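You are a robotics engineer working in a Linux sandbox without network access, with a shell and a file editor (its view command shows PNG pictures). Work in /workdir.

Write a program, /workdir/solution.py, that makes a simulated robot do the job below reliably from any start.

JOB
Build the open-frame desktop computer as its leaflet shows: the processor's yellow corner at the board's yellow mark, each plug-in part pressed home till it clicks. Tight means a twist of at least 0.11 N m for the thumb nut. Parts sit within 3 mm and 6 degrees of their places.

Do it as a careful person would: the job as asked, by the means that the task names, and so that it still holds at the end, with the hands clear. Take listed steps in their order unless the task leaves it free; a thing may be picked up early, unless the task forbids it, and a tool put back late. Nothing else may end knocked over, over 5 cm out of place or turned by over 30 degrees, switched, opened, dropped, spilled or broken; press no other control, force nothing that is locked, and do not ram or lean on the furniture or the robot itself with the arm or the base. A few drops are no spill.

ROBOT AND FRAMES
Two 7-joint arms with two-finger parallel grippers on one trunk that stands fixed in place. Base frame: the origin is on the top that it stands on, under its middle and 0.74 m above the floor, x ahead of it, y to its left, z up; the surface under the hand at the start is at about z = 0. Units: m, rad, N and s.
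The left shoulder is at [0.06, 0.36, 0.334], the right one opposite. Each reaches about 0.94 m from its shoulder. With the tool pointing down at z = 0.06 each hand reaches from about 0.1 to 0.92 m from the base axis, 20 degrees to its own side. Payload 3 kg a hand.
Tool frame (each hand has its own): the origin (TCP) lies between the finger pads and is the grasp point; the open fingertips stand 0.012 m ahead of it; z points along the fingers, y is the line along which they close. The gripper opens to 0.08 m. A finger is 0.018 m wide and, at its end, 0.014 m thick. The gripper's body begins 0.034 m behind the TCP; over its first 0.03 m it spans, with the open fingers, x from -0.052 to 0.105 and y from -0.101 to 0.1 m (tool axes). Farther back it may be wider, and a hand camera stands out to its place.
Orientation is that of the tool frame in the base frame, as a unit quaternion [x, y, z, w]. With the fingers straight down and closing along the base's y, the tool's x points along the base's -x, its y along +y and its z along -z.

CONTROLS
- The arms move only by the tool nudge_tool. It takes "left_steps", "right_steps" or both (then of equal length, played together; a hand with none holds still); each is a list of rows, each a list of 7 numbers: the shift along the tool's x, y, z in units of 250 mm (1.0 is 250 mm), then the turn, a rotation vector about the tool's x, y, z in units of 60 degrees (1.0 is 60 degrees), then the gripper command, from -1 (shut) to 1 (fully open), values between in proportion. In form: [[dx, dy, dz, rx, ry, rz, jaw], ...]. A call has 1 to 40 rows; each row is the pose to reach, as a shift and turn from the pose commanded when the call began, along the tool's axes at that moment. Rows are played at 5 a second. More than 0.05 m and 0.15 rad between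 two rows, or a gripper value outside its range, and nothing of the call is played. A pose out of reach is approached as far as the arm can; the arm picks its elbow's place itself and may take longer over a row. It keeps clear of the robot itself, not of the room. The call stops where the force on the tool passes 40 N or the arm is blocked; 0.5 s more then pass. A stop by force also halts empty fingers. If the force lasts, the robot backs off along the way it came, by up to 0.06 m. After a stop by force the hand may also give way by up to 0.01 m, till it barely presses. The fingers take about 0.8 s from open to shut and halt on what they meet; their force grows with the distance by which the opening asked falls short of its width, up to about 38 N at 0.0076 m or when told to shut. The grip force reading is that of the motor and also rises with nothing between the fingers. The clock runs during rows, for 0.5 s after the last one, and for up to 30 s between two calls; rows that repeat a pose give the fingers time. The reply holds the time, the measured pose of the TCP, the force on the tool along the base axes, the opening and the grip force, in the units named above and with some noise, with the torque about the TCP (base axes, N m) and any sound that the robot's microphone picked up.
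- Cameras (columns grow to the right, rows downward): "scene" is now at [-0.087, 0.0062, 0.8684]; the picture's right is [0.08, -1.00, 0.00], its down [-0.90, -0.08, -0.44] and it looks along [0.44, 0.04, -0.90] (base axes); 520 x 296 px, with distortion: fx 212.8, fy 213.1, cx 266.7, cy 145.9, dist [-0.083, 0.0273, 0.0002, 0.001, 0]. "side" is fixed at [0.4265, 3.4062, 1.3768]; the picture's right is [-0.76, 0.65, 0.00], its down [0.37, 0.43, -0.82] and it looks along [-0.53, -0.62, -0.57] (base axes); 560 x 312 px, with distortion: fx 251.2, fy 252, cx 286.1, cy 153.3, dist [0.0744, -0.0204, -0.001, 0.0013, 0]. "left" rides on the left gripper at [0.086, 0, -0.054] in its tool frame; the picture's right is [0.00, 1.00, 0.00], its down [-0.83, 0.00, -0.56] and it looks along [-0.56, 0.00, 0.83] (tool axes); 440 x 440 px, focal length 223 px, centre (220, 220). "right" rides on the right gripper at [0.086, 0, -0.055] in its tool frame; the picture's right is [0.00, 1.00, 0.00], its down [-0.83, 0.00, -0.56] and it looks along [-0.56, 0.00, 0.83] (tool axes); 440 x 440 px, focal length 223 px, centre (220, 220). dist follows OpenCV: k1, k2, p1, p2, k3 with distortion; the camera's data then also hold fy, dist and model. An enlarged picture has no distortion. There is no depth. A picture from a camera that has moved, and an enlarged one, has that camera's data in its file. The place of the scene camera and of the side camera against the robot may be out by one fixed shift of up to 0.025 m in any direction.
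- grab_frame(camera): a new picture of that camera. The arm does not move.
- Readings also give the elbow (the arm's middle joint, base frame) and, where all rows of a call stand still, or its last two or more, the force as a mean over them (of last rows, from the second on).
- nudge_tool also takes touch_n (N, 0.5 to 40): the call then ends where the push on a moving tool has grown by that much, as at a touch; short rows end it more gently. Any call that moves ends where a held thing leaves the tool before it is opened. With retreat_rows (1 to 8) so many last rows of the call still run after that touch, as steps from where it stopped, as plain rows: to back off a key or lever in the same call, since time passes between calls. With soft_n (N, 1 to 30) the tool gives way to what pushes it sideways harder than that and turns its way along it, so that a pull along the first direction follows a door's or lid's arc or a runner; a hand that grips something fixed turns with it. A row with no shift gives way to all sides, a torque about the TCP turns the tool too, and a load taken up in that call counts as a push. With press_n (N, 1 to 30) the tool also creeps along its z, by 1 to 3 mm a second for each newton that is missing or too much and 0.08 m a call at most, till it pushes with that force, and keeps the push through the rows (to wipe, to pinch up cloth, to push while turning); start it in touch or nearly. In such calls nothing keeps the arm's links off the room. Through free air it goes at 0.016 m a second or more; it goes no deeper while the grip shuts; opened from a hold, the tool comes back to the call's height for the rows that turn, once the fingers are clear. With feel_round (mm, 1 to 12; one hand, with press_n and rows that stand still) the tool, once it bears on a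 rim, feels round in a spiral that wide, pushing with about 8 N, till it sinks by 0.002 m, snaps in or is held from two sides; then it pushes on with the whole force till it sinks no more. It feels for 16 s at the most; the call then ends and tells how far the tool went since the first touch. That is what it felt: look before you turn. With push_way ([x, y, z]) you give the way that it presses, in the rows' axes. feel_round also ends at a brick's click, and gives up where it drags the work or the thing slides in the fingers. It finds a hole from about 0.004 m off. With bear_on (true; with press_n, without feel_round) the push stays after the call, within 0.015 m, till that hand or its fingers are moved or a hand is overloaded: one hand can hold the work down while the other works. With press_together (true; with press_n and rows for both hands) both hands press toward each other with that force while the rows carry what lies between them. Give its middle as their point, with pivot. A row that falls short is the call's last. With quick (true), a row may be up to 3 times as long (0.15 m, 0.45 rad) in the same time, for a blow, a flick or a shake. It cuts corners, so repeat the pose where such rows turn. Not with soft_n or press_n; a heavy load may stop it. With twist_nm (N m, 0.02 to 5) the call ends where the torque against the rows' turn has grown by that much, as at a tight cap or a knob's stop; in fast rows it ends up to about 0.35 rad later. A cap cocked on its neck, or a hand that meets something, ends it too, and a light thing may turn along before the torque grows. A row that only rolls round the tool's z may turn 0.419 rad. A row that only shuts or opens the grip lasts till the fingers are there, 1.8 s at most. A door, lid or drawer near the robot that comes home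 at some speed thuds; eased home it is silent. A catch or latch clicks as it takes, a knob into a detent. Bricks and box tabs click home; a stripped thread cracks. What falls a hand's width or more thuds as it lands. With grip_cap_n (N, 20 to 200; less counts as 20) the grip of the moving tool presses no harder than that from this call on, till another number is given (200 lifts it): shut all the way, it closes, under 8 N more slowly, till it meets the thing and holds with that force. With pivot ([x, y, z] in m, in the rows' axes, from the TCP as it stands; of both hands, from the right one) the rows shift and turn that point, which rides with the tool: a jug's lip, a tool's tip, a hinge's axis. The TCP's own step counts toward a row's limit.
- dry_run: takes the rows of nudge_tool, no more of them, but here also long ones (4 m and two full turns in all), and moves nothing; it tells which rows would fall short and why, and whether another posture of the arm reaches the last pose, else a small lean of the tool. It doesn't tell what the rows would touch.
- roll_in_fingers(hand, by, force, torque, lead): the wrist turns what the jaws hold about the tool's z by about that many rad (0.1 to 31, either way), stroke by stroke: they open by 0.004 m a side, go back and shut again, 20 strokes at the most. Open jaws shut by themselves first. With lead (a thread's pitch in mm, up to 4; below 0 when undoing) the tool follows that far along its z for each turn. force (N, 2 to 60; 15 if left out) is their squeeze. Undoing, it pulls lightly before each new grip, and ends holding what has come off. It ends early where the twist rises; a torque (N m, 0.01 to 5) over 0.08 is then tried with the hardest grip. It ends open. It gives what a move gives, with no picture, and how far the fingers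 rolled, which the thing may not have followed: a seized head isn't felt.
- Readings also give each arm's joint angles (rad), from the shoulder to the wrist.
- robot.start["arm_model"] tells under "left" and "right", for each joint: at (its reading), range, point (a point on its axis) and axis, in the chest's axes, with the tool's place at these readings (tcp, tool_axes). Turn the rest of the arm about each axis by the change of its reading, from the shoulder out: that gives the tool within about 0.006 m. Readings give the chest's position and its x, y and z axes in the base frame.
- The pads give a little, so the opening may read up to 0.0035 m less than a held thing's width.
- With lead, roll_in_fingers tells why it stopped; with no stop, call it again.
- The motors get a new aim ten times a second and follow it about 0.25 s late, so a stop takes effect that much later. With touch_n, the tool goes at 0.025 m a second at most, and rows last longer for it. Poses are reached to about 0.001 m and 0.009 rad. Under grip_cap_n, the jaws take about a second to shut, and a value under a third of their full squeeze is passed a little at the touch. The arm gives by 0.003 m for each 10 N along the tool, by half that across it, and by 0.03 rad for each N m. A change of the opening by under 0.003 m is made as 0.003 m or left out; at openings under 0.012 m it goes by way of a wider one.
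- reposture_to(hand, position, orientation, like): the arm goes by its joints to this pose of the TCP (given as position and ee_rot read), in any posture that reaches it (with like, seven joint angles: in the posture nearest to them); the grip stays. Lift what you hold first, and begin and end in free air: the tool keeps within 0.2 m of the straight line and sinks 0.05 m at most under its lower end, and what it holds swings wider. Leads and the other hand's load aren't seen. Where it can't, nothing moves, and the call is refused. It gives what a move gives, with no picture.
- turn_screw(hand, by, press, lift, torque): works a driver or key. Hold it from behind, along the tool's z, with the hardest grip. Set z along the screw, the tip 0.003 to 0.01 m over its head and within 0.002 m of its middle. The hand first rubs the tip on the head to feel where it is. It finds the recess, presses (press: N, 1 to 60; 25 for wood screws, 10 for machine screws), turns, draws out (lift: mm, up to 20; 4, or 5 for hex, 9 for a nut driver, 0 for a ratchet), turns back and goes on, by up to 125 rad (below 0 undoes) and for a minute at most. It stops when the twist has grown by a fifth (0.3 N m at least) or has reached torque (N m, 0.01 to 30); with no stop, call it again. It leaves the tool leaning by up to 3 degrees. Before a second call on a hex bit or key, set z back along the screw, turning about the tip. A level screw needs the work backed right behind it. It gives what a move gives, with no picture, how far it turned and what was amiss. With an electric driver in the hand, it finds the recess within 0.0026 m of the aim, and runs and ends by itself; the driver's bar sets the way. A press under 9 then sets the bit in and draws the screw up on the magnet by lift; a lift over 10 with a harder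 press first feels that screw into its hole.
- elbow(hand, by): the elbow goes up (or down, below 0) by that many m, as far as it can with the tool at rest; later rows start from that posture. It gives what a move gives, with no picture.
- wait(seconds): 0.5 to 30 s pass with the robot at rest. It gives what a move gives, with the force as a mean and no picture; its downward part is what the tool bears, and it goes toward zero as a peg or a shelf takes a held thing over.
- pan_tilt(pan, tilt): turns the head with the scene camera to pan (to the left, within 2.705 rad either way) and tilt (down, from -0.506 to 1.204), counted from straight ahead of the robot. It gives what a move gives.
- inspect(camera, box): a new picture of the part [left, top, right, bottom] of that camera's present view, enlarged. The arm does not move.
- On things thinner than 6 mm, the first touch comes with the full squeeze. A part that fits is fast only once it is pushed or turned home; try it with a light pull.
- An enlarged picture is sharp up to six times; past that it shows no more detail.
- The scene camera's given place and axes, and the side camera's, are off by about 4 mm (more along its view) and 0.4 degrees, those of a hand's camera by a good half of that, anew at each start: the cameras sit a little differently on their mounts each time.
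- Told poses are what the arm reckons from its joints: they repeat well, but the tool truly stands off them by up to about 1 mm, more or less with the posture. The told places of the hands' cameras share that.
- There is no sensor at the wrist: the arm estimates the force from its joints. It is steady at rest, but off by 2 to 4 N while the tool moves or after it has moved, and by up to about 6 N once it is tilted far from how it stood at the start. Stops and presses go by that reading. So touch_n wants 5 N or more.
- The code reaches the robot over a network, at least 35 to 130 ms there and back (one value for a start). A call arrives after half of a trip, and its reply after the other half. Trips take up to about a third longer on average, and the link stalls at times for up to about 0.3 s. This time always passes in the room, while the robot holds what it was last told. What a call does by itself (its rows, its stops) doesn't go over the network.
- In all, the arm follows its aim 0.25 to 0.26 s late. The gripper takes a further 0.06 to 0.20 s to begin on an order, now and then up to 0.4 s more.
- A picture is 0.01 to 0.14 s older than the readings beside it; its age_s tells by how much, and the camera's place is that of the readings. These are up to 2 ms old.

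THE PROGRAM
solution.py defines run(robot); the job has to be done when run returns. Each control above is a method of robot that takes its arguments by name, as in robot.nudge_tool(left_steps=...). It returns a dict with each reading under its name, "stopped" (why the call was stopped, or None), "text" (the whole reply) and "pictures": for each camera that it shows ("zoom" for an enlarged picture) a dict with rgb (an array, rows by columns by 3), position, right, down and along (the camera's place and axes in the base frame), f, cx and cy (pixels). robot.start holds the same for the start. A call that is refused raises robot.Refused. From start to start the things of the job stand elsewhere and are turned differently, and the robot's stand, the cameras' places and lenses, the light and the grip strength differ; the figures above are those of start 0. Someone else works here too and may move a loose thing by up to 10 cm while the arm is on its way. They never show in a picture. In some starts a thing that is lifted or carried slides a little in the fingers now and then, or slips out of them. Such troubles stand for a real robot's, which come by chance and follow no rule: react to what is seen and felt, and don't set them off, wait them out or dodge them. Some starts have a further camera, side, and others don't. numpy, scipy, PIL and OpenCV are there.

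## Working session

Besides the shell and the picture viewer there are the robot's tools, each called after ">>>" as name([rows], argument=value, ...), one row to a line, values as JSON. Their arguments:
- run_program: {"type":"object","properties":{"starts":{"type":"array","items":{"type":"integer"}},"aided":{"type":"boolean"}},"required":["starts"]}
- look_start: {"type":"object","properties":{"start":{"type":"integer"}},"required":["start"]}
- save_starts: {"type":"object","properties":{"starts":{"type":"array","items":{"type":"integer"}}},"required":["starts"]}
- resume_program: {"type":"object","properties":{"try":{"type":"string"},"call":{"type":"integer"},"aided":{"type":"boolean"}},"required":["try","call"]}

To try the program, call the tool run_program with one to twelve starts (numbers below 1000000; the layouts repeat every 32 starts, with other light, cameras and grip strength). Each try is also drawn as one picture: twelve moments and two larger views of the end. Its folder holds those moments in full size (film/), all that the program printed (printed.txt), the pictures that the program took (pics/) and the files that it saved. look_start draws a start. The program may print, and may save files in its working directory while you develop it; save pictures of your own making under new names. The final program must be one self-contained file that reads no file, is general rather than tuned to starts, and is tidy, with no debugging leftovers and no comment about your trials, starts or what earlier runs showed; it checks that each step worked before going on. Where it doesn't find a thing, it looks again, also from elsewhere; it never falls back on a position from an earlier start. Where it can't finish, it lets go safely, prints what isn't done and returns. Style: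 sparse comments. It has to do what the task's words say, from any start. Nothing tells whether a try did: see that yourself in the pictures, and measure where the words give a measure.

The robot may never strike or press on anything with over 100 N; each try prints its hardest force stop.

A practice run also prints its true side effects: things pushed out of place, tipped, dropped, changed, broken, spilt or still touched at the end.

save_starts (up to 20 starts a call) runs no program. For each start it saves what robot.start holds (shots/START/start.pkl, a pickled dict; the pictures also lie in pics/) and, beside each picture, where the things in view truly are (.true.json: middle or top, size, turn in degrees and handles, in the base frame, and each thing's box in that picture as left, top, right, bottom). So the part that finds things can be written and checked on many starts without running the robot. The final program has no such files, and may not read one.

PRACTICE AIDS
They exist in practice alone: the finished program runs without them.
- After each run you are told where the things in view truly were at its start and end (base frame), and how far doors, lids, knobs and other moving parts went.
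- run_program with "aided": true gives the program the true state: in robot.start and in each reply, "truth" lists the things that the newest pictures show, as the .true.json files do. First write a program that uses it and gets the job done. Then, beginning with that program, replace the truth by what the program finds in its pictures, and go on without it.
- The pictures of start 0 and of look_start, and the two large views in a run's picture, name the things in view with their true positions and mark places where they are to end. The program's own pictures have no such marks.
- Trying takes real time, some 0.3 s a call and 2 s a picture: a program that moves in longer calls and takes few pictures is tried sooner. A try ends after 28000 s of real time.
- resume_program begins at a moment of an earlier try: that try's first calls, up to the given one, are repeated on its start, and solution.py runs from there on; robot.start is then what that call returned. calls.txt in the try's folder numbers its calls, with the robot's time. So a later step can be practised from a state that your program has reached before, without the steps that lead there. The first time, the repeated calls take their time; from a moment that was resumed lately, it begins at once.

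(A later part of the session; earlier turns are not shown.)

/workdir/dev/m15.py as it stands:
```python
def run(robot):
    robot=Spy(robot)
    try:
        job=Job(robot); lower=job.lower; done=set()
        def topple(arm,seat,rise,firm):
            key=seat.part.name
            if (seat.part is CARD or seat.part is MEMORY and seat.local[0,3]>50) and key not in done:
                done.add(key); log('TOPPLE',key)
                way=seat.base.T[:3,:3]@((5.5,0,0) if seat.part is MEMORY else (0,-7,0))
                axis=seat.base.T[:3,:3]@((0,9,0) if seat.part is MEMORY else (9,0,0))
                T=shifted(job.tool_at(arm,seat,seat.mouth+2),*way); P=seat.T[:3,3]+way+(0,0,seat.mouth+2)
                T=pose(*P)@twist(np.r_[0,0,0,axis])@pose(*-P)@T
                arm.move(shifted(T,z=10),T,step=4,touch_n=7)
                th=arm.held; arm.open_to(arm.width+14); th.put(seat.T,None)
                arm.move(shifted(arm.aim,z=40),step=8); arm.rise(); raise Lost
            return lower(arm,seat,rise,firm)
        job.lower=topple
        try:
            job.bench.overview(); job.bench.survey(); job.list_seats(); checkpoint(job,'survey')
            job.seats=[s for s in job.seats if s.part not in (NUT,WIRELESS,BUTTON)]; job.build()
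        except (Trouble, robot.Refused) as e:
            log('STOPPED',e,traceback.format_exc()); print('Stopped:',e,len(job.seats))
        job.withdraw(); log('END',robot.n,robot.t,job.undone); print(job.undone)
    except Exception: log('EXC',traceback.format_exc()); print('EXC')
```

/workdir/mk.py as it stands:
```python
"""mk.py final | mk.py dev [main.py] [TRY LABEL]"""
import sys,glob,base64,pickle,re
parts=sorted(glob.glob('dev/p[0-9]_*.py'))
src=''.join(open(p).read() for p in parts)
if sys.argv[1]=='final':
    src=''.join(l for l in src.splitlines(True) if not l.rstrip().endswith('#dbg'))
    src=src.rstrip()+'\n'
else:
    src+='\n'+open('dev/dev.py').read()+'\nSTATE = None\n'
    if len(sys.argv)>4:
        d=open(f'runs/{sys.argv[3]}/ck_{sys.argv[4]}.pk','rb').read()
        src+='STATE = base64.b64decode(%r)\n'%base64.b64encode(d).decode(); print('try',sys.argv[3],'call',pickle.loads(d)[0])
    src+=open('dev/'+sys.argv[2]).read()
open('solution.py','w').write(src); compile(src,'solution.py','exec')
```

>>> run_program(starts=[136,140,143,130])

```text
start 136: the program ran to its end; ended at 135 s after 111 calls; force stops 0; side effects: none; picture: runs/051_start136/film.png
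truly, at the start (base frame, m): open computer frame middle [0.295, -0.054, 0.019], turned 176.0 degrees; main board middle [0.333, 0.187, 0.036], turned -92.0 degrees; brass spacer middle [0.474, 0.256, 0.007], turned -89.0 degrees; processor middle [0.485, 0.135, 0.002], turned -139.0 degrees; thumb nut middle [0.482, 0.013, 0.005], turned 90.0 degrees; thumb nut middle [0.553, 0.165, 0.005], turned 1.0 degrees; memory module middle [0.359, -0.235, 0.026], turned -89.0 degrees; memory module middle [0.36, -0.273, 0.026], turned -89.0 degrees; graphics card middle [0.267, -0.484, 0.01], turned 3.0 degrees; wireless card middle [0.4, -0.407, 0.025], turned -89.0 degrees; boot stick middle [0.352, -0.408, 0.03], turned -89.0 degrees; power module middle [0.385, -0.318, 0.029], turned -89.0 degrees; power button module middle [0.538, -0.427, 0.008], turned -62.0 degrees; drive module middle [0.593, -0.336, 0.007], turned 18.0 degrees; heat sink middle [0.489, -0.073, 0.02], turned -72.0 degrees; cooling fan middle [0.537, -0.232, 0.007], turned -81.0 degrees
truly, at the end (base frame, m): open computer frame middle [0.295, -0.054, 0.019], turned 176.0 degrees; main board middle [0.333, 0.187, 0.036], turned -92.0 degrees; brass spacer middle [0.474, 0.256, 0.007], turned -89.0 degrees; processor middle [0.485, 0.135, 0.002], turned -139.0 degrees; thumb nut middle [0.482, 0.013, 0.005], turned 90.0 degrees; thumb nut middle [0.553, 0.165, 0.005], turned 1.0 degrees; memory module middle [0.359, -0.235, 0.026], turned -89.0 degrees; memory module middle [0.36, -0.273, 0.026], turned -89.0 degrees; graphics card middle [0.267, -0.484, 0.01], turned 3.0 degrees; wireless card middle [0.4, -0.407, 0.025], turned -89.0 degrees; boot stick middle [0.352, -0.408, 0.03], turned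 -89.0 degrees; power module middle [0.385, -0.318, 0.029], turned -89.0 degrees; drive module middle [0.593, -0.336, 0.007], turned 18.0 degrees; heat sink middle [0.489, -0.073, 0.02], turned -72.0 degrees; cooling fan middle [0.537, -0.232, 0.007], turned -81.0 degrees; card holder middle [0.326, -0.324, 0.01], turned -89.0 degrees
EXC

start 140: the program ran to its end; ended at 57 s after 52 calls; force stops 0; side effects: none; picture: runs/051_start140/film.png
truly, at the start (base frame, m): open computer frame middle [0.226, -0.012, 0.019], turned -90.0 degrees; main board middle [0.251, 0.226, 0.036], turned -91.0 degrees; processor middle [0.41, -0.017, 0.016], turned 5.0 degrees; thumb nut middle [0.457, 0.198, 0.005], turned 149.0 degrees; memory module middle [0.29, -0.186, 0.026], turned -90.0 degrees; memory module middle [0.29, -0.224, 0.026], turned -90.0 degrees; graphics card middle [0.287, -0.47, 0.01], turned 0.0 degrees; boot stick middle [0.281, -0.359, 0.03], turned -90.0 degrees; power module middle [0.315, -0.269, 0.029], turned -90.0 degrees; power button module middle [0.005, -0.236, 0.008], turned -126.0 degrees; drive module middle [0.499, -0.291, 0.007], turned -150.0 degrees; heat sink middle [0.46, 0.341, 0.02], turned -121.0 degrees; cooling fan middle [0.399, -0.111, 0.007], turned -99.0 degrees; computer leaflet middle [0.583, -0.01, 0.133], turned -90.0 degrees; processor block middle [0.422, 0.0, 0.007], turned -54.0 degrees; card holder middle [0.255, -0.274, 0.01], turned -90.0 degrees
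truly, at the end (base frame, m): open computer frame middle [0.226, -0.012, 0.019], turned -90.0 degrees; main board middle [0.251, 0.226, 0.036], turned -91.0 degrees; processor middle [0.41, -0.017, 0.016], turned 5.0 degrees; thumb nut middle [0.457, 0.198, 0.005], turned 149.0 degrees; memory module middle [0.29, -0.186, 0.026], turned -90.0 degrees; memory module middle [0.29, -0.224, 0.026], turned -90.0 degrees; graphics card middle [0.287, -0.47, 0.01], turned 0.0 degrees; boot stick middle [0.281, -0.359, 0.03], turned -90.0 degrees; power module middle [0.315, -0.269, 0.029], turned -90.0 degrees; power button module middle [0.005, -0.236, 0.008], turned -126.0 degrees; drive module middle [0.499, -0.291, 0.007], turned -150.0 degrees; heat sink middle [0.46, 0.341, 0.02], turned -121.0 degrees; cooling fan middle [0.399, -0.111, 0.007], turned -99.0 degrees; card holder middle [0.255, -0.274, 0.01], turned -90.0 degrees
EXC

start 143: the program ran to its end; ended at 56 s after 52 calls; force stops 0; side effects: none; picture: runs/051_start143/film.png
truly, at the start (base frame, m): open computer frame middle [0.309, 0.036, 0.019], turned 174.0 degrees; main board middle [0.336, 0.275, 0.036], turned -88.0 degrees; brass spacer middle [0.481, 0.256, 0.007], turned 153.0 degrees; processor middle [0.531, 0.185, 0.002], turned -32.0 degrees; thumb nut middle [0.455, 0.086, 0.005], turned 162.0 degrees; memory module middle [0.363, -0.176, 0.026], turned -92.0 degrees; memory module middle [0.362, -0.214, 0.026], turned -92.0 degrees; graphics card middle [0.154, -0.216, 0.014], turned -45.0 degrees; wireless card middle [0.394, -0.35, 0.025], turned -92.0 degrees; boot stick middle [0.346, -0.348, 0.03], turned -92.0 degrees; power module middle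 [0.385, -0.26, 0.029], turned -92.0 degrees; power button module middle [0.107, -0.071, 0.008], turned -162.0 degrees; drive module middle [0.544, -0.341, 0.007], turned -112.0 degrees; heat sink middle [0.51, -0.023, 0.02], turned -100.0 degrees; cooling fan middle [0.526, -0.187, 0.007], turned -23.0 degrees; computer leaflet middle [0.685, 0.053, 0.133], turned -90.0 degrees
truly, at the end (base frame, m): open computer frame middle [0.309, 0.036, 0.019], turned 174.0 degrees; main board middle [0.336, 0.275, 0.036], turned -88.0 degrees; brass spacer middle [0.481, 0.256, 0.007], turned 153.0 degrees; processor middle [0.531, 0.185, 0.002], turned -32.0 degrees; thumb nut middle [0.455, 0.086, 0.005], turned 162.0 degrees; memory module middle [0.363, -0.176, 0.026], turned -92.0 degrees; memory module middle [0.362, -0.214, 0.026], turned -92.0 degrees; graphics card middle [0.154, -0.216, 0.014], turned -45.0 degrees; wireless card middle [0.394, -0.35, 0.025], turned -92.0 degrees; boot stick middle [0.346, -0.348, 0.03], turned -92.0 degrees; power module middle [0.385, -0.26, 0.029], turned -92.0 degrees; power button module middle [0.107, -0.071, 0.008], turned -162.0 degrees; drive module middle [0.544, -0.341, 0.007], turned -112.0 degrees; heat sink middle [0.51, -0.023, 0.02], turned -100.0 degrees; cooling fan middle [0.526, -0.187, 0.007], turned -23.0 degrees; card holder middle [0.325, -0.262, 0.01], turned -92.0 degrees
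EXC

start 130: the program ran to its end; ended at 65 s after 55 calls; force stops 0; side effects: none; picture: runs/051_start130/film.png
truly, at the start (base frame, m): open computer frame middle [0.271, -0.052, 0.019], turned 86.0 degrees; main board middle [0.34, 0.173, 0.036], turned -92.0 degrees; brass spacer middle [0.477, 0.009, 0.007], turned -150.0 degrees; processor middle [0.484, 0.128, 0.002], turned 162.0 degrees; thumb nut middle [0.412, -0.15, 0.005], turned 2.0 degrees; thumb nut middle [0.546, 0.249, 0.005], turned -82.0 degrees; memory module middle [0.41, -0.272, 0.026], turned -95.0 degrees; memory module middle [0.407, -0.31, 0.026], turned -95.0 degrees; graphics card middle [0.289, -0.475, 0.017], turned 29.0 degrees; wireless card middle [0.432, -0.448, 0.025], turned -95.0 degrees; boot stick middle [0.384, -0.444, 0.03], turned -95.0 degrees; power module middle [0.427, -0.357, 0.029], turned -95.0 degrees; drive module middle [0.533, -0.275, 0.007], turned -107.0 degrees; heat sink middle [0.497, -0.149, 0.02], turned 111.0 degrees; cooling fan middle [0.638, -0.376, 0.007], turned 110.0 degrees; computer leaflet middle [0.686, -0.069, 0.133], turned -91.0 degrees
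truly, at the end (base frame, m): open computer frame middle [0.271, -0.052, 0.019], turned 86.0 degrees; main board middle [0.34, 0.173, 0.036], turned -92.0 degrees; brass spacer middle [0.477, 0.009, 0.007], turned -150.0 degrees; processor middle [0.484, 0.128, 0.002], turned 162.0 degrees; thumb nut middle [0.546, 0.249, 0.005], turned -82.0 degrees; memory module middle [0.41, -0.272, 0.026], turned -95.0 degrees; memory module middle [0.407, -0.31, 0.026], turned -95.0 degrees; graphics card middle [0.289, -0.475, 0.017], turned 29.0 degrees; wireless card middle [0.432, -0.448, 0.025], turned -95.0 degrees; boot stick middle [0.384, -0.444, 0.03], turned -95.0 degrees; power module middle [0.427, -0.357, 0.029], turned -95.0 degrees; power button module middle [0.138, -0.233, 0.008], turned 141.0 degrees; drive module middle [0.533, -0.275, 0.007], turned -107.0 degrees; heat sink middle [0.497, -0.149, 0.02], turned 111.0 degrees; cooling fan middle [0.638, -0.376, 0.007], turned 110.0 degrees; card holder middle [0.367, -0.357, 0.01], turned -95.0 degrees
EXC
```

```bash
cd /workdir; tail -22 runs/051_start140/log.txt | cut -c1-200
```

```text
found drive 1.1 498.3,-291.3,0.0,0.0,0.0,30.0
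found processor block 0.77 422.2,0.9,0.0,0.0,0.0,-54.4
found processor 0.96 410.5,-14.5,0.0,0.0,0.0,5.2
found heat sink 0.82 458.1,345.0,0.0,0.0,0.0,67.7
found power button 0.83 -4.4,-245.2,7.9,90.0,-0.0,140.5
found thumb nut 1.19 354.8,372.6,0.0,0.0,0.0,0.0
found thumb nut 1.17 109.8,175.8,0.0,0.0,0.0,0.0
found thumb nut 1.16 279.3,373.2,0.0,0.0,0.0,0.0
found thumb nut 1.15 457.5,198.0,0.0,0.0,0.0,0.0
found spacer 1.18 202.3,339.4,0.0,0.0,0.0,0.0
found spacer 1.17 391.1,211.8,0.0,0.0,0.0,-0.0
found spacer 1.15 39.7,243.3,0.0,0.0,0.0,-0.0
found spacer 1.09 386.6,52.7,0.0,0.0,0.0,0.0
EXC Traceback (most recent call last):
  File "solution.py", line 2881, in run
    job.bench.overview(); job.bench.survey(); job.list_seats(); checkpoint(job,'survey')
                                                                ~~~~~~~~~~^^^^^^^^^^^^^^
  File "solution.py", line 2841, in checkpoint
    pickle.dump((job.robot.n, root, memo), open('ck_%s.pk' % label, 'wb'))
    ~~~~~~~~~~~^^^^^^^^^^^^^^^^^^^^^^^^^^^^^^^^^^^^^^^^^^^^^^^^^^^^^^^^^^^
AttributeError: Can't get local object 'run.<locals>.topple'
```

```bash
cd /workdir; sed -i 's/job=Job(robot); lower=job.lower; done=set()/job=Job(robot); lower=Job.lower; done=set()/; s/def topple(arm,seat,rise,firm):/def topple(job,arm,seat,rise,firm):/; s/return lower(arm,seat,rise,firm)/return lower(job,arm,seat,rise,firm)/; s/job.lower=topple/Job.lower=topple/' dev/m15.py; python3 mk.py dev m15.py
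```

```text
(no output)
```

>>> run_program(starts=[136,140,143,130])

```text
start 136: the program ran to its end; ended at 1661 s after 1189 calls; force stops 0; side effects: none; picture: runs/052_start136/film.png
truly, at the start (base frame, m): open computer frame middle [0.295, -0.054, 0.019], turned 176.0 degrees; main board middle [0.333, 0.187, 0.036], turned -92.0 degrees; brass spacer middle [0.474, 0.256, 0.007], turned -89.0 degrees; processor middle [0.485, 0.135, 0.002], turned -139.0 degrees; thumb nut middle [0.482, 0.013, 0.005], turned 90.0 degrees; thumb nut middle [0.553, 0.165, 0.005], turned 1.0 degrees; memory module middle [0.359, -0.235, 0.026], turned -89.0 degrees; memory module middle [0.36, -0.273, 0.026], turned -89.0 degrees; graphics card middle [0.267, -0.484, 0.01], turned 3.0 degrees; wireless card middle [0.4, -0.407, 0.025], turned -89.0 degrees; boot stick middle [0.352, -0.408, 0.03], turned -89.0 degrees; power module middle [0.385, -0.318, 0.029], turned -89.0 degrees; power button module middle [0.538, -0.427, 0.008], turned -62.0 degrees; drive module middle [0.593, -0.336, 0.007], turned 18.0 degrees; heat sink middle [0.489, -0.073, 0.02], turned -72.0 degrees; cooling fan middle [0.537, -0.232, 0.007], turned -81.0 degrees
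truly, at the end (base frame, m): open computer frame middle [0.296, -0.061, 0.019], turned 178.0 degrees; main board middle [0.297, -0.061, 0.042], turned 178.0 degrees; brass spacer middle [0.37, -0.139, 0.019], turned -90.0 degrees; processor middle [0.306, -0.073, 0.034], turned 178.0 degrees; thumb nut middle [0.482, 0.013, 0.005], turned 90.0 degrees; thumb nut middle [0.35, 0.319, 0.005], turned 71.0 degrees; thumb nut middle [0.553, 0.165, 0.005], turned 1.0 degrees; memory module middle [0.261, -0.064, 0.048], turned 178.0 degrees; memory module middle [0.24, -0.064, 0.048], turned 178.0 degrees; graphics card middle [0.294, 0.017, 0.067], turned 178.0 degrees; wireless card middle [0.4, -0.407, 0.025], turned -89.0 degrees; boot stick middle [0.291, -0.134, 0.054], turned -2.0 degrees; power module middle [0.22, -0.063, 0.052], turned -2.0 degrees; power button module middle [0.538, -0.427, 0.008], turned -62.0 degrees; drive module middle [0.312, -0.015, 0.038], turned 178.0 degrees; heat sink middle [0.306, -0.074, 0.056], turned -1.0 degrees
The graphics card slipped out of the fingers; looking for it.
[]

start 140: the program ran to its end; ended at 1105 s after 770 calls; force stops 0; side effects: none; picture: runs/052_start140/film.png
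truly, at the start (base frame, m): open computer frame middle [0.226, -0.012, 0.019], turned -90.0 degrees; main board middle [0.251, 0.226, 0.036], turned -91.0 degrees; processor middle [0.41, -0.017, 0.016], turned 5.0 degrees; thumb nut middle [0.457, 0.198, 0.005], turned 149.0 degrees; memory module middle [0.29, -0.186, 0.026], turned -90.0 degrees; memory module middle [0.29, -0.224, 0.026], turned -90.0 degrees; graphics card middle [0.287, -0.47, 0.01], turned 0.0 degrees; boot stick middle [0.281, -0.359, 0.03], turned -90.0 degrees; power module middle [0.315, -0.269, 0.029], turned -90.0 degrees; power button module middle [0.005, -0.236, 0.008], turned -126.0 degrees; drive module middle [0.499, -0.291, 0.007], turned -150.0 degrees; heat sink middle [0.46, 0.341, 0.02], turned -121.0 degrees; cooling fan middle [0.399, -0.111, 0.007], turned -99.0 degrees; computer leaflet middle [0.583, -0.01, 0.133], turned -90.0 degrees; processor block middle [0.422, 0.0, 0.007], turned -54.0 degrees; card holder middle [0.255, -0.274, 0.01], turned -90.0 degrees
truly, at the end (base frame, m): open computer frame middle [0.226, -0.012, 0.019], turned -90.0 degrees; main board middle [0.497, 0.373, 0.016], turned -89.0 degrees; brass spacer middle [0.302, 0.064, 0.019], turned 97.0 degrees; brass spacer middle [0.151, -0.089, 0.019], turned -88.0 degrees; brass spacer middle [0.15, 0.063, 0.019], turned 20.0 degrees; brass spacer middle [0.303, -0.088, 0.019], turned -127.0 degrees; thumb nut middle [0.279, 0.372, 0.005], turned 59.0 degrees; thumb nut middle [0.457, 0.198, 0.005], turned 149.0 degrees; thumb nut middle [0.109, 0.177, 0.005], turned 35.0 degrees; memory module middle [0.502, 0.337, 0.022], turned -89.0 degrees; memory module middle [0.446, 0.495,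 0.003], turned -62.0 degrees; graphics card middle [0.287, -0.47, 0.01], turned 0.0 degrees; wireless card middle [0.329, -0.359, 0.025], turned -90.0 degrees; boot stick middle [0.57, 0.37, 0.027], turned -89.0 degrees; power module middle [0.315, -0.269, 0.029], turned -90.0 degrees; power button module middle [0.005, -0.236, 0.008], turned -126.0 degrees
The main board slipped out of the fingers; looking for it.
The memory module slipped out of the fingers; looking for it.
Stopped: the main board was not found 4
[]

start 143: the program ran to its end; ended at 1430 s after 1084 calls; force stops 0; side effects: none; picture: runs/052_start143/film.png
truly, at the start (base frame, m): open computer frame middle [0.309, 0.036, 0.019], turned 174.0 degrees; main board middle [0.336, 0.275, 0.036], turned -88.0 degrees; brass spacer middle [0.481, 0.256, 0.007], turned 153.0 degrees; processor middle [0.531, 0.185, 0.002], turned -32.0 degrees; thumb nut middle [0.455, 0.086, 0.005], turned 162.0 degrees; memory module middle [0.363, -0.176, 0.026], turned -92.0 degrees; memory module middle [0.362, -0.214, 0.026], turned -92.0 degrees; graphics card middle [0.154, -0.216, 0.014], turned -45.0 degrees; wireless card middle [0.394, -0.35, 0.025], turned -92.0 degrees; boot stick middle [0.346, -0.348, 0.03], turned -92.0 degrees; power module middle [0.385, -0.26, 0.029], turned -92.0 degrees; power button module middle [0.107, -0.071, 0.008], turned -162.0 degrees; drive module middle [0.544, -0.341, 0.007], turned -112.0 degrees; heat sink middle [0.51, -0.023, 0.02], turned -100.0 degrees; cooling fan middle [0.526, -0.187, 0.007], turned -23.0 degrees; computer leaflet middle [0.685, 0.053, 0.133], turned -90.0 degrees
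truly, at the end (base frame, m): open computer frame middle [0.31, 0.036, 0.019], turned 174.0 degrees; main board middle [0.31, 0.036, 0.042], turned 174.0 degrees; brass spacer middle [0.393, 0.103, 0.019], turned 161.0 degrees; processor middle [0.319, 0.023, 0.034], turned 174.0 degrees; thumb nut middle [0.455, 0.086, 0.005], turned 162.0 degrees; thumb nut middle [0.454, 0.208, 0.005], turned -147.0 degrees; thumb nut middle [0.453, 0.162, 0.005], turned 77.0 degrees; memory module middle [0.274, 0.036, 0.048], turned 174.0 degrees; memory module middle [0.253, 0.038, 0.048], turned 174.0 degrees; graphics card middle [0.313, 0.115, 0.067], turned 174.0 degrees; wireless card middle [0.458, -0.362, 0.025], turned -104.0 degrees; boot stick middle [0.299, -0.036, 0.054], turned -6.0 degrees; power module middle [0.233, 0.04, 0.053], turned 173.0 degrees; power button module middle [0.107, -0.071, 0.008], turned -162.0 degrees; drive module middle [0.329, 0.081, 0.038], turned 174.0 degrees; heat sink middle [0.319, 0.023, 0.056], turned -6.0 degrees
[]

start 130: the program ran to its end; ended at 1265 s after 909 calls; force stops 0; side effects: none; picture: runs/052_start130/film.png
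truly, at the start (base frame, m): open computer frame middle [0.271, -0.052, 0.019], turned 86.0 degrees; main board middle [0.34, 0.173, 0.036], turned -92.0 degrees; brass spacer middle [0.477, 0.009, 0.007], turned -150.0 degrees; processor middle [0.484, 0.128, 0.002], turned 162.0 degrees; thumb nut middle [0.412, -0.15, 0.005], turned 2.0 degrees; thumb nut middle [0.546, 0.249, 0.005], turned -82.0 degrees; memory module middle [0.41, -0.272, 0.026], turned -95.0 degrees; memory module middle [0.407, -0.31, 0.026], turned -95.0 degrees; graphics card middle [0.289, -0.475, 0.017], turned 29.0 degrees; wireless card middle [0.432, -0.448, 0.025], turned -95.0 degrees; boot stick middle [0.384, -0.444, 0.03], turned -95.0 degrees; power module middle [0.427, -0.357, 0.029], turned -95.0 degrees; drive module middle [0.533, -0.275, 0.007], turned -107.0 degrees; heat sink middle [0.497, -0.149, 0.02], turned 111.0 degrees; cooling fan middle [0.638, -0.376, 0.007], turned 110.0 degrees; computer leaflet middle [0.686, -0.069, 0.133], turned -91.0 degrees
truly, at the end (base frame, m): open computer frame middle [0.271, -0.052, 0.019], turned 86.0 degrees; main board middle [0.271, -0.052, 0.042], turned 86.0 degrees; brass spacer middle [0.353, 0.018, 0.019], turned 80.0 degrees; brass spacer middle [0.341, -0.133, 0.019], turned -174.0 degrees; processor middle [0.258, -0.061, 0.034], turned 86.0 degrees; thumb nut middle [0.127, 0.001, 0.005], turned 33.0 degrees; thumb nut middle [0.412, -0.15, 0.005], turned 2.0 degrees; thumb nut middle [0.546, 0.249, 0.005], turned -82.0 degrees; memory module middle [0.27, -0.016, 0.048], turned 86.0 degrees; memory module middle [0.271, 0.005, 0.048], turned 86.0 degrees; graphics card middle [0.35, -0.052, 0.067], turned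 86.0 degrees; wireless card middle [0.432, -0.448, 0.025], turned -95.0 degrees; boot stick middle [0.199, -0.042, 0.054], turned -94.0 degrees; power module middle [0.273, 0.025, 0.053], turned 86.0 degrees; power button module middle [0.138, -0.233, 0.008], turned 141.0 degrees; drive module middle [0.317, -0.069, 0.038], turned -95.0 degrees
[]
```

```bash
cd /workdir; python3 ev.py 052; sed -n '/== checkpoint 10 /,/== checkpoint 8 /p' runs/052_start140/log.txt | grep -v option | cut -c1-190 | head -70
```

```text
052_start130 spacer:ppDLp. memory:p.Lp. card:hg.gLgh.
052_start136 spacer:pDLp. memory:p.. memory:p.LpDLh. card:hSLh.LpSLph.
052_start140 spacer:pgDgLp. spacer:RpDSLpLp. memory:p.BBBTDLpSLpBBBTDLpBBBT STOPPED
052_start143 memory:p.aaaaaaaa.aaaaa.. memory:p.Lp. card:pDLh.Lh.
== checkpoint 10 call 319 t 443.4 real 316
plan main board 2.07 right grip -72.7,2.4,20.0,180.0,0.0,-90.0 depth 22 open 40.7 456.1,-493.5,23.2,-180.0,-0.0,-60.6 None
locate main board 0.53 0.25 520.4,-460.1,3.7,-0.3,-0.2,29.1 moved -0.2,-0.2,0.5,-0.2,-0.3,-0.4
locate main board 0.51 0.29 520.2,-460.1,3.3,-0.1,-0.3,29.2 moved -0.2,-0.1,-0.4,0.2,-0.0,0.1
room 6.0
width 24.8 for 24.7 N 43.0 -0.3,-0.1,-0.2
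regard main board 0.49 0.1,-0.1,-0.0,-0.0 0.49 0.1,-0.1,-0.0,-0.0 
regard main board 0.49 0.1,-0.1,-0.0,-0.0 0.49 0.1,-0.1,0.0,-0.0 
base 0.79 -1.0,-0.6,0.2 225.7,-12.4,0.0,-89.7
regard main board 0.47 -0.0,0.0,-0.1,-0.2 0.46 0.0,0.0,-0.2,-0.2 
regard main board 0.47 -0.0,0.0,-0.1,-0.2 0.46 0.0,0.0,-0.2,-0.2 
base 0.85 0.1,-0.1,0.9 225.8,-12.6,0.9,-89.6
regard main board 0.46 0.1,-0.1,-0.0,-0.1 0.47 0.1,-0.1,-0.0,-0.1 
regard main board 0.46 0.1,-0.1,-0.0,-0.1 0.47 0.1,-0.1,-0.0,-0.1 
rise 0.0 depth 21.5
#350 nudge_tool {'touch_n': 7} z 49.2 F -1.1,-0.9,-1.7 Mz -0.11 w 24.8 stopped in row 10 (right hand): TOUCH (on line)
lowered 0 0 -0.7,-0.0,-0.6 0.5
== checkpoint 9 call 354 t 496.3 real 360
plan drive 7.17 right grip -12.4,0.0,19.3,180.0,0.0,180.0 depth 5.5 open 36.0 488.2,-297.2,19.3,-180.0,0.0,-149.8 None
locate drive 0.86 0.32 498.8,-290.7,-2.2,-0.0,0.3,29.9 moved -0.1,0.2,-2.2,-0.2,0.2,-0.2
locate drive 0.65 0.18 498.2,-291.1,0.3,-0.1,0.7,30.0 moved -0.5,-0.4,2.5,-0.3,0.3,0.0
room 6.0
width 18.9 for 20.0 N 43.0 -0.4,0.6,-0.0
regard drive 0.78 -0.3,-0.1,0.1,-0.3 0.79 -0.4,-0.1,0.2,-0.3 
base 0.46 -0.1,0.4,-0.6 225.8,-12.0,29.4,-89.5
regard drive 0.74 -0.1,-0.0,0.1,-0.1 0.74 -0.1,-0.0,0.1,-0.1 
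base 0.49 0.1,0.2,-0.1 225.9,-11.9,29.2,-89.6
regard drive 0.65 -0.2,0.0,0.1,-0.0 0.66 -0.2,-0.0,0.2,-0.1 
rise 2.8 depth 5.0
lowered 0 0 -0.1,-0.2,3.2 -0.8
base 0.43 -0.0,-0.0,0.6 225.9,-11.8,29.8,-89.5
locate drive 0.71 0.38 179.0,1.8,31.6,-0.0,0.3,-89.1 moved 0.2,-0.0,-1.2,0.3,-0.0,0.3
sits -0.0,0.2,-1.2,0.0,0.3,0.3
#402 nudge_tool {'touch_n': 6} z 58.0 F 0.6,-0.8,0.4 Mz -0.1 w 0.0 stopped in row 7 (right hand): TOUCH (on line)
push 58.0 -0.9 0
push 57.8 5.9 0
push 57.8 7.1 0
push 57.7 10.1 0
push 57.5 15.5 0
#407 nudge_tool {} z 57.0 F -1.9,-4.3,18.0 Mz -0.04 w 0.0 heard: snap
push 57.0 16.7 0
pressed -0.66 1
== checkpoint 8 call 409 t 575.1 real 419
```

```bash
cd /workdir; for s in 136 143 130; do echo == $s; sed -n '/TOPPLE/,$p' runs/052_start$s/log.txt | grep -E 'TOPPLE|FOUND|LOST|SHOVE|shoves|TROUBLE|PUT DOWN|MISSED|^plan|checkpoint|MAKE' | cut -c1-130; done
```

```text
== 136
TOPPLE memory module
LOST memory module 239.2,-54.1,30.8,0.1,-0.1,176.4
FOUND memory module 1.09 234.4,-54.9,27.4,0.2,27.1,176.6 226.7,-54.3,42.5
plan memory module 10.61 left grip 0.0,0.0,42.4,180.0,0.0,-90.0 depth 3.3 open 22.0 215.1,-53.5,65.1,152.9,0.2,86.5 None
PUT DOWN memory module
LOST memory module 519.0,327.8,-3.3,6.0,27.1,-63.2
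FOUND memory module 1.32 508.3,333.0,2.9,63.7,90.0,0.0 515.8,317.7,2.9
plan memory module 17.37 left grip -9.5,45.6,17.0,-90.0,0.0,-90.0 depth 5.5 open 50.0 556.7,337.9,12.4,-180.0,-0.0,-153.7 0.0,0.0,
== checkpoint 2 call 821 t 1108.4 real 821
plan power module 2.18 right grip 1.7,0.0,30.0,180.0,0.0,180.0 depth 22 open 66.0 385.9,-320.1,39.1,179.9,-0.0,91.0 None
== checkpoint 1 call 864 t 1158.6 real 866
plan graphics card 7.95 right grip 68.4,5.8,37.5,-90.0,0.0,-180.0 depth 8 open 73.0 319.7,-483.3,22.8,-180.0,0.0,-176.5 18.0,-7.6,
LOST graphics card 248.8,-449.6,47.7,90.1,0.2,3.4
FOUND graphics card 0.79 253.0,-448.2,16.8,90.3,0.1,3.3 271.3,-482.2,9.0
plan graphics card 7.89 right grip 68.4,5.8,37.5,-90.0,0.0,-180.0 depth 8 open 73.0 323.5,-481.8,22.3,179.7,-0.1,-176.7 18.0,-7.6,
TOPPLE graphics card
LOST graphics card 310.5,15.7,31.2,0.1,-0.1,176.6
FOUND graphics card 0.62 307.6,34.1,19.3,91.8,-0.7,179.0 291.8,69.2,10.8
plan graphics card 16.28 right grip 81.6,10.7,40.9,-86.3,30.4,-176.7 depth 10.63 open 75.27 227.0,76.8,29.7,-179.9,2.6,-31.6 None
LOST graphics card 298.2,32.7,33.8,98.9,5.7,175.0
FOUND graphics card 0.64 330.5,23.4,22.0,95.4,0.3,178.1 315.4,58.1,11.0
plan graphics card 21.61 left grip -54.1,1.3,65.2,81.4,52.9,-8.9 depth 19.58 open 33.79 386.7,86.6,17.4,-178.0,1.1,-128.5 None
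plan graphics card 11.22 right grip 81.0,10.5,37.5,90.0,0.0,0.0 depth 3.3 open 73.0 252.5,67.0,31.7,-164.2,-0.2,178.1 18.0,-7.6,56
== checkpoint 0 call 1186 t 1654.3 real 1226
== 143
TOPPLE memory module
LOST memory module 253.7,37.7,31.4,-0.0,-0.0,173.9
FOUND memory module 1.03 248.4,38.4,28.2,0.7,26.6,174.2 240.8,39.4,43.4
plan memory module 10.02 right grip 0.0,0.0,42.4,180.0,0.0,90.0 depth 3.3 open 22.0 229.5,40.8,66.1,-153.4,-0.6,-96.1 None
== checkpoint 2 call 846 t 1078.8 real 867
plan power module 2.24 right grip 1.7,0.0,30.0,180.0,0.0,180.0 depth 22 open 66.0 386.5,-260.0,38.7,179.9,-0.1,-92.2 None
== checkpoint 1 call 889 t 1131.8 real 912
plan graphics card 4.23 left grip -58.3,0.0,39.5,-90.7,-3.4,-170.1 depth 20.29 open 69.99 97.2,-167.9,17.0,179.9,9.9,138.9 None
PUT DOWN graphics card
LOST graphics card 503.9,432.0,23.4,92.2,-2.9,45.2
FOUND graphics card 0.92 507.3,429.8,16.9,89.6,0.1,44.0 543.4,415.9,9.5
plan graphics card 6.25 left grip 55.8,-0.2,37.5,-90.0,0.0,-180.0 depth 14 open 73.0 573.5,441.5,16.9,-179.6,-0.1,-136.0 5.4,-7.6,
TOPPLE graphics card
LOST graphics card 327.7,105.5,31.9,-0.0,-0.0,174.1
FOUND graphics card 0.84 331.7,136.4,16.5,89.0,-0.5,174.1 319.0,173.0,9.6
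plan graphics card 13.18 right grip 84.1,10.1,37.5,-90.0,0.0,165.0 depth 3.3 open 67.0 252.0,182.1,27.9,-179.0,-14.5,-6.1 18.0,-7.
== checkpoint 0 call 1080 t 1423.7 real 1129
== 130
TOPPLE memory module
LOST memory module 271.1,4.3,31.2,-0.0,0.0,85.9
FOUND memory module 1.03 269.7,9.9,28.2,0.5,26.3,85.9 270.4,17.4,43.4
plan memory module 9.65 right grip 0.0,0.0,42.4,180.0,0.0,90.0 depth 3.3 open 22.0 271.4,28.6,66.2,-153.7,-0.4,175.7 None
== checkpoint 2 call 674 t 926.3 real 680
plan power module 2.34 right grip 1.7,0.0,30.0,180.0,0.0,180.0 depth 22 open 66.0 427.6,-360.2,39.1,-180.0,-0.0,84.4 None
== checkpoint 1 call 716 t 977.4 real 726
plan graphics card 8.23 right grip 68.4,5.8,37.5,-90.0,0.0,-180.0 depth 8 open 73.0 335.8,-453.5,22.8,-180.0,0.0,-150.8 18.0,-7.6,
TOPPLE graphics card
LOST graphics card 340.9,-67.8,31.5,-0.0,0.0,85.7
FOUND graphics card 0.73 368.5,-71.3,28.4,99.0,-0.8,90.2 401.8,-54.7,15.6
plan graphics card 11.89 left grip 55.8,10.5,37.5,90.0,0.0,0.0 depth 3.3 open 63.0 407.0,-15.4,33.6,-171.0,-0.8,90.2 5.4,-7.6,56.0
== checkpoint 0 call 905 t 1256.7 real 944
```

```bash
cd /workdir; sed -n '/== checkpoint 4 /,$p' runs/052_start140/log.txt | grep -v option | cut -c1-190 | head -70
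```

```text
== checkpoint 4 call 575 t 782.6 real 593
plan memory module 3.87 left grip 0.0,-34.2,31.7,180.0,0.0,-90.0 depth 14 open 22.0 256.4,-186.3,40.7,-180.0,0.0,-179.8 None
locate memory module 0.66 0.28 292.0,-186.3,7.4,-0.2,-0.0,-89.9 moved 1.6,-0.1,-1.6,-0.0,0.2,-0.1
locate memory module 0.64 0.28 290.5,-186.5,9.4,-0.1,-0.3,-89.9 moved -1.6,-0.2,2.1,-0.3,-0.1,-0.0
room 5.24
width 5.2 for 6.0 N 42.9 -0.3,-0.0,-0.1
regard memory module 0.74 -0.6,-0.1,-0.1,-0.4 0.73 -0.4,-0.1,-0.3,-0.3 
base 0.5 0.1,0.3,0.4 226.4,-11.4,29.2,-89.7
regard memory module 0.75 0.2,0.1,-0.1,0.0 0.75 0.3,0.2,-0.2,0.1 
base 0.5 0.2,-0.4,0.0 226.6,-11.8,29.3,-89.7
regard memory module 0.72 0.2,0.1,-0.1,-0.0 0.72 0.3,0.1,-0.2,0.1 
side look 1.87 348.1,-294.4,217.7,180.0,8.0,-64.7
  base 0.53 -0.1,-0.7,0.5
  part 0.71 -0.2,0.0,-0.4,0.0
rise 0.0 depth 14.0
#609 nudge_tool {'touch_n': 7} z 66.6 F 1.3,-0.1,-1.6 Mz 0.0 w 5.2 stopped in row 4 (left hand): TOUCH (on line)
lowered 0 0 0.5,-0.1,4.1 0.6
push 66.6 0.6 0.1
push 66.2 1.8 0.1
push 64.1 3.5 0.12
push 63.6 7.7 -0.22
push 63.6 10.4 -0.26
push 63.5 11.7 -0.37
push 63.3 14.2 -0.59
push 63.3 14.2 0
push 62.9 20.3 0
push 62.9 23.1 0
push 62.9 25.0 0
push 62.9 30.6 0
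push 62.8 33.2 0
pushed 1.8,0.4,0.6
#621 nudge_tool {} z 69.7 F 1.9,-0.6,-10.1 Mz -0.07 w 5.2 heard: snap
base 0.23 6.4,2.8,-0.0 232.7,-9.0,29.2,-89.4
find base 0.2 226.6,-11.8,29.3,-0.0,-0.0,-89.5
find base 0.11 225.9,-118.7,29.3,-0.0,-0.0,-90.6
find base 0.13 227.5,-95.4,29.3,-0.0,-0.0,-89.5
TROUBLE <run_path>.Trouble: the main board was not found
PUT DOWN memory module
#643 nudge_tool {'touch_n': 6} z 36.7 F -0.1,1.7,-6.3 Mz -0.18 w 5.2 stopped in row 8 (left hand): TOUCH (on line)
LOST memory module 499.7,339.4,5.2,0.2,-0.8,-90.3
FOUND memory module 0.99 501.9,340.7,4.6,0.4,1.7,-90.2 501.8,340.2,21.6
plan memory module 3.92 left grip 0.0,-34.2,31.7,180.0,0.0,-90.0 depth 14 open 22.0 256.5,-224.3,40.7,-180.0,0.0,-179.8 None
locate memory module 0.69 0.27 291.9,-224.3,7.8,-0.5,0.0,-89.8 moved 1.3,-0.2,-1.2,0.0,0.5,-0.0
locate memory module 0.65 0.26 290.5,-224.2,9.7,-0.2,0.1,-89.8 moved -1.4,0.0,1.9,0.1,-0.2,-0.0
room 6.0
width 5.2 for 6.0 N 42.6 -0.0,-0.3,0.1
#669 nudge_tool {'touch_n': 25} z 71.6 F 0.2,1.1,-2.1 Mz -0.29 w 0.0 stopped in row 2 (left hand): the held thing left the tool; the commanded pose is now the measured one
LOST memory module 290.3,-223.8,39.9,-0.2,0.5,-89.5
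FOUND memory module 1.04 288.5,-224.5,12.7,-2.3,-0.5,-90.1 289.2,-224.4,29.7
plan memory module 3.96 left grip 0.0,-34.2,31.7,180.0,0.0,-90.0 depth 14 open 22.0 255.6,-224.2,45.7,-179.5,-2.3,179.9 None
locate memory module 0.68 0.24 290.8,-224.6,10.3,-1.9,-0.5,-89.9 moved 2.2,-0.1,-2.4,-0.0,-0.3,0.2
locate memory module 0.62 0.27 290.8,-224.6,10.3,-1.7,-0.3,-89.9 moved -0.0,-0.0,-0.0,0.2,-0.2,-0.1
room 6.0
width 5.2 for 6.0 N 43.1 -0.6,0.1,-0.1
regard memory module 0.64 -0.3,-0.1,-0.1,-0.0 0.68 -0.0,-0.1,-1.1,0.0 
base 0.19 6.2,1.6,0.1 232.9,-10.1,29.3,-89.9
find base 0.2 227.1,-11.7,29.2,-0.0,-0.0,-89.6
find base 0.2 226.5,-12.5,29.2,-0.0,-0.0,-89.5
find base 0.2 226.7,-12.7,29.3,-0.0,-0.0,-89.4
TROUBLE <run_path>.Trouble: the main board was not found
PUT DOWN memory module
#719 nudge_tool {'touch_n': 6} z 45.0 F 2.2,0.2,0.0 Mz -0.11 w 5.2 stopped in row 5 (left hand): TOUCH (on line)
LOST memory module 459.5,479.5,12.6,-1.6,-0.3,-60.0
FOUND memory module 1.21 457.7,478.8,3.5,-58.7,-90.0,0.0 448.9,493.3,3.5
plan memory module 3.91 left grip 0.0,-34.2,31.7,180.0,0.0,-90.0 depth 14 open 22.0 467.5,340.0,36.0,178.3,0.4,179.8 None
locate memory module 0.74 0.4 503.3,339.1,4.8,0.3,1.6,-90.0 moved 1.5,-1.6,0.2,-0.0,0.1,0.3
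locate memory module 0.64 0.38 503.2,339.0,5.0,0.0,1.6,-89.8 moved -0.0,-0.1,0.3,-0.1,0.3,0.2
room 6.0
width 5.2 for 6.0 N 43.5 -0.2,0.1,0.0
regard memory module 0.68 0.0,0.0,-0.1,0.1 0.68 0.2,0.1,-0.5,0.3 
```

```bash
cd /workdir; sed -n '/== checkpoint 4 /,/== checkpoint 3 /p' runs/052_start143/log.txt | grep -v -E 'option|^push ' | cut -c1-170 | head -90
```

```text
== checkpoint 4 call 461 t 571.3 real 426
plan memory module 4.1 left grip 0.0,-34.2,31.7,180.0,0.0,-90.0 depth 14 open 22.0 330.4,-176.4,40.3,-179.9,-0.1,177.8 None
locate memory module 0.68 0.33 362.1,-176.3,9.7,-0.2,-0.1,-92.3 moved -2.4,1.5,1.1,-0.0,0.2,-0.1
locate memory module 0.73 0.26 362.3,-176.3,9.3,-0.2,0.1,-92.4 moved 0.2,-0.0,-0.4,0.2,0.0,-0.1
room 6.0
width 5.2 for 6.0 N 32.7 -0.6,0.1,0.0
regard memory module 0.74 -0.3,-0.1,-0.2,-0.1 0.74 -0.2,-0.1,-0.2,-0.1 
base 0.56 0.7,1.3,0.5 309.7,36.7,29.7,174.2
regard memory module 0.77 0.0,0.1,0.1,-0.1 0.77 -0.2,0.1,0.5,-0.3 
base 0.53 0.0,-0.1,0.1 309.7,36.6,29.9,174.1
regard memory module 0.69 -0.0,0.0,0.0,0.1 0.7 -0.1,0.0,0.2,0.0 
side look 0.29 547.2,9.5,218.3,180.0,8.0,-5.6
  base 0.54 0.5,0.5,-0.5
  part 0.72 0.9,-0.0,-0.9,0.1
rise 0.0 depth 14.5
#500 nudge_tool {'touch_n': 7} z 67.9 F 0.1,-0.9,0.3 Mz -0.01 w 5.2 stopped in row 4 (left hand): TOUCH (on line)
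lowered 0 0 -0.6,-0.2,5.2 0.4
pushed -0.7,-0.1,5.2
#506 nudge_tool {'touch_n': 7} z 68.0 F -0.4,-1.1,1.9 Mz 0.05 w 5.2 stopped in row 3 (left hand): TOUCH (on line)
lowered 1.3 0 -0.5,-1.3,5.2 2.0
pushed -0.6,-1.1,5.3
#512 nudge_tool {'touch_n': 7} z 67.9 F -0.4,0.1,1.3 Mz -0.06 w 5.2 stopped in row 4 (left hand): TOUCH (on line)
lowered -1.3 0 -0.9,1.4,5.2 2.4
pushed -1.0,1.6,5.2
#518 nudge_tool {'touch_n': 7} z 67.9 F -0.3,0.5,0.3 Mz 0.05 w 5.2 stopped in row 3 (left hand): TOUCH (on line)
lowered 0 1.2 -2.1,0.1,5.2 0.5
pushed -2.2,0.2,5.1
#524 nudge_tool {'touch_n': 7} z 65.6 F 0.1,1.1,0.3 Mz -0.01 w 5.2 stopped in row 5 (left hand): TOUCH (on line)
lowered 0 -1.2 0.7,0.1,2.8 0.8
pushed 0.4,0.2,-0.2
#535 nudge_tool {'touch_n': 7} z 67.9 F -1.2,0.0,-0.3 Mz -0.05 w 5.2 stopped in row 4 (left hand): TOUCH (on line)
lowered 2.6 0 -1.2,-3.0,5.2 0.6
pushed -1.3,-2.7,4.7
#541 nudge_tool {'touch_n': 7} z 67.8 F -0.5,0.2,4.2 Mz 0.04 w 5.2 stopped in row 4 (left hand): TOUCH (on line)
lowered -2.6 0 -1.7,2.8,5.1 5.7
pushed -1.9,2.7,4.9
#547 nudge_tool {'touch_n': 7} z 61.9 F -0.4,-0.8,1.0 Mz 0.09 w 5.2 stopped in row 6 (left hand): TOUCH (on line)
lowered 0 2.4 -3.9,-0.1,-0.8 1.7
pushed -4.3,0.4,-1.0
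#556 nudge_tool {'touch_n': 7} z 63.1 F -0.6,-0.8,-0.9 Mz -0.02 w 5.2 stopped in row 6 (left hand): TOUCH (on line)
lowered 0 -2.4 1.0,0.2,0.3 -1.6
pushed 0.5,0.7,-0.4
base 0.57 -0.3,-0.2,-0.2 309.5,36.2,29.7,174.0
regard memory module 0.68 -0.3,-0.0,-0.2,-0.3 0.7 0.2,-0.0,1.6,-1.9 
base 0.51 0.2,-0.1,-0.3 309.7,36.2,29.3,174.0
regard memory module 0.73 -0.2,0.0,-0.0,-0.2 0.75 -0.0,0.0,-0.2,-0.2 
side look 0.29 546.9,6.5,217.8,180.0,8.0,-6.2
  base 0.52 0.4,1.2,0.2
  part 0.7 0.5,-0.0,-0.3,0.0
rise 0.0 depth 15.5
#587 nudge_tool {'touch_n': 7} z 67.4 F -0.2,-1.1,0.2 Mz 0.02 w 5.2 stopped in row 4 (left hand): TOUCH (on line)
lowered 0 0 -0.7,0.1,5.9 0.8
pushed -0.8,0.4,5.8
#593 nudge_tool {'touch_n': 7} z 67.1 F -0.8,-0.4,0.4 Mz -0.02 w 5.2 stopped in row 3 (left hand): TOUCH (on line)
lowered 1.3 0 -0.7,-0.9,5.6 0.0
pushed 0.1,-0.8,4.4
#600 nudge_tool {'touch_n': 7} z 67.2 F 0.2,-0.3,-0.6 Mz 0.0 w 5.2 stopped in row 4 (left hand): TOUCH (on line)
lowered -1.3 0 -1.4,1.0,5.8 0.6
pushed -1.4,1.1,5.8
#606 nudge_tool {'touch_n': 7} z 67.2 F 0.1,-0.3,-0.5 Mz -0.01 w 5.2 stopped in row 3 (left hand): TOUCH (on line)
lowered 0 1.2 -2.1,-0.3,5.7 0.9
pushed -2.2,-0.2,5.7
#612 nudge_tool {'touch_n': 7} z 66.7 F -0.4,-1.0,1.9 Mz 0.0 w 5.2 stopped in row 3 (left hand): TOUCH (on line)
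lowered 0 -1.2 -0.3,-0.3,5.2 1.2
pushed 0.3,0.2,-1.7
#627 nudge_tool {'touch_n': 7} z 65.0 F -1.5,-1.6,-0.7 Mz -0.07 w 5.4 stopped in row 5 (left hand): TOUCH (on line)
lowered 2.6 0 -1.4,-3.7,3.5 -0.2
pushed -1.8,-3.0,3.2
base 0.56 0.2,0.1,0.4 309.8,36.3,29.7,174.1
regard memory module 0.59 0.1,0.1,-0.0,-0.1 0.66 -0.3,0.1,-1.9,1.0 
base 0.55 -0.0,0.0,-0.1 309.8,36.3,29.6,174.1
regard memory module 0.59 0.1,-0.1,-0.0,0.0 0.66 0.3,-0.0,-2.2,0.8 
side look 0.29 547.0,6.6,218.0,180.0,8.0,-6.2
  base 0.55 0.4,0.8,0.2
  part 0.74 -0.1,0.0,-2.2,0.6
rise 0.0 depth 17.5
#659 nudge_tool {'touch_n': 7} z 63.1 F -0.2,-0.1,-0.5 Mz -0.04 w 5.4 stopped in row 4 (left hand): TOUCH (on line)
lowered 0 0 0.4,-0.5,3.5 -0.8
pushed 0.5,0.8,0.0
base 0.54 -0.0,0.2,-0.4 309.8,36.4,29.2,173.9
regard memory module 0.69 -0.2,0.1,0.1,0.2 0.69 -0.2,0.1,0.1,0.2 
base 0.52 -0.1,-0.2,0.2 309.7,36.3,29.4,174.0
regard memory module 0.67 -0.1,-0.0,0.0,-0.1 0.67 0.3,-0.1,-0.6,0.3 
side look 0.29 546.9,6.6,217.9,180.0,8.0,-6.2
  base 0.54 0.9,1.2,0.2
  part 0.68 0.3,0.0,-0.4,-0.1
rise 0.0 depth 17.5
#693 nudge_tool {'touch_n': 7} z 60.3 F -1.4,-1.0,-0.7 Mz -0.02 w 5.4 stopped in row 6 (left hand): TOUCH (on line)
lowered 0 0 0.6,0.3,1.1 -1.4
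pushed 0.5,0.9,0.6
```

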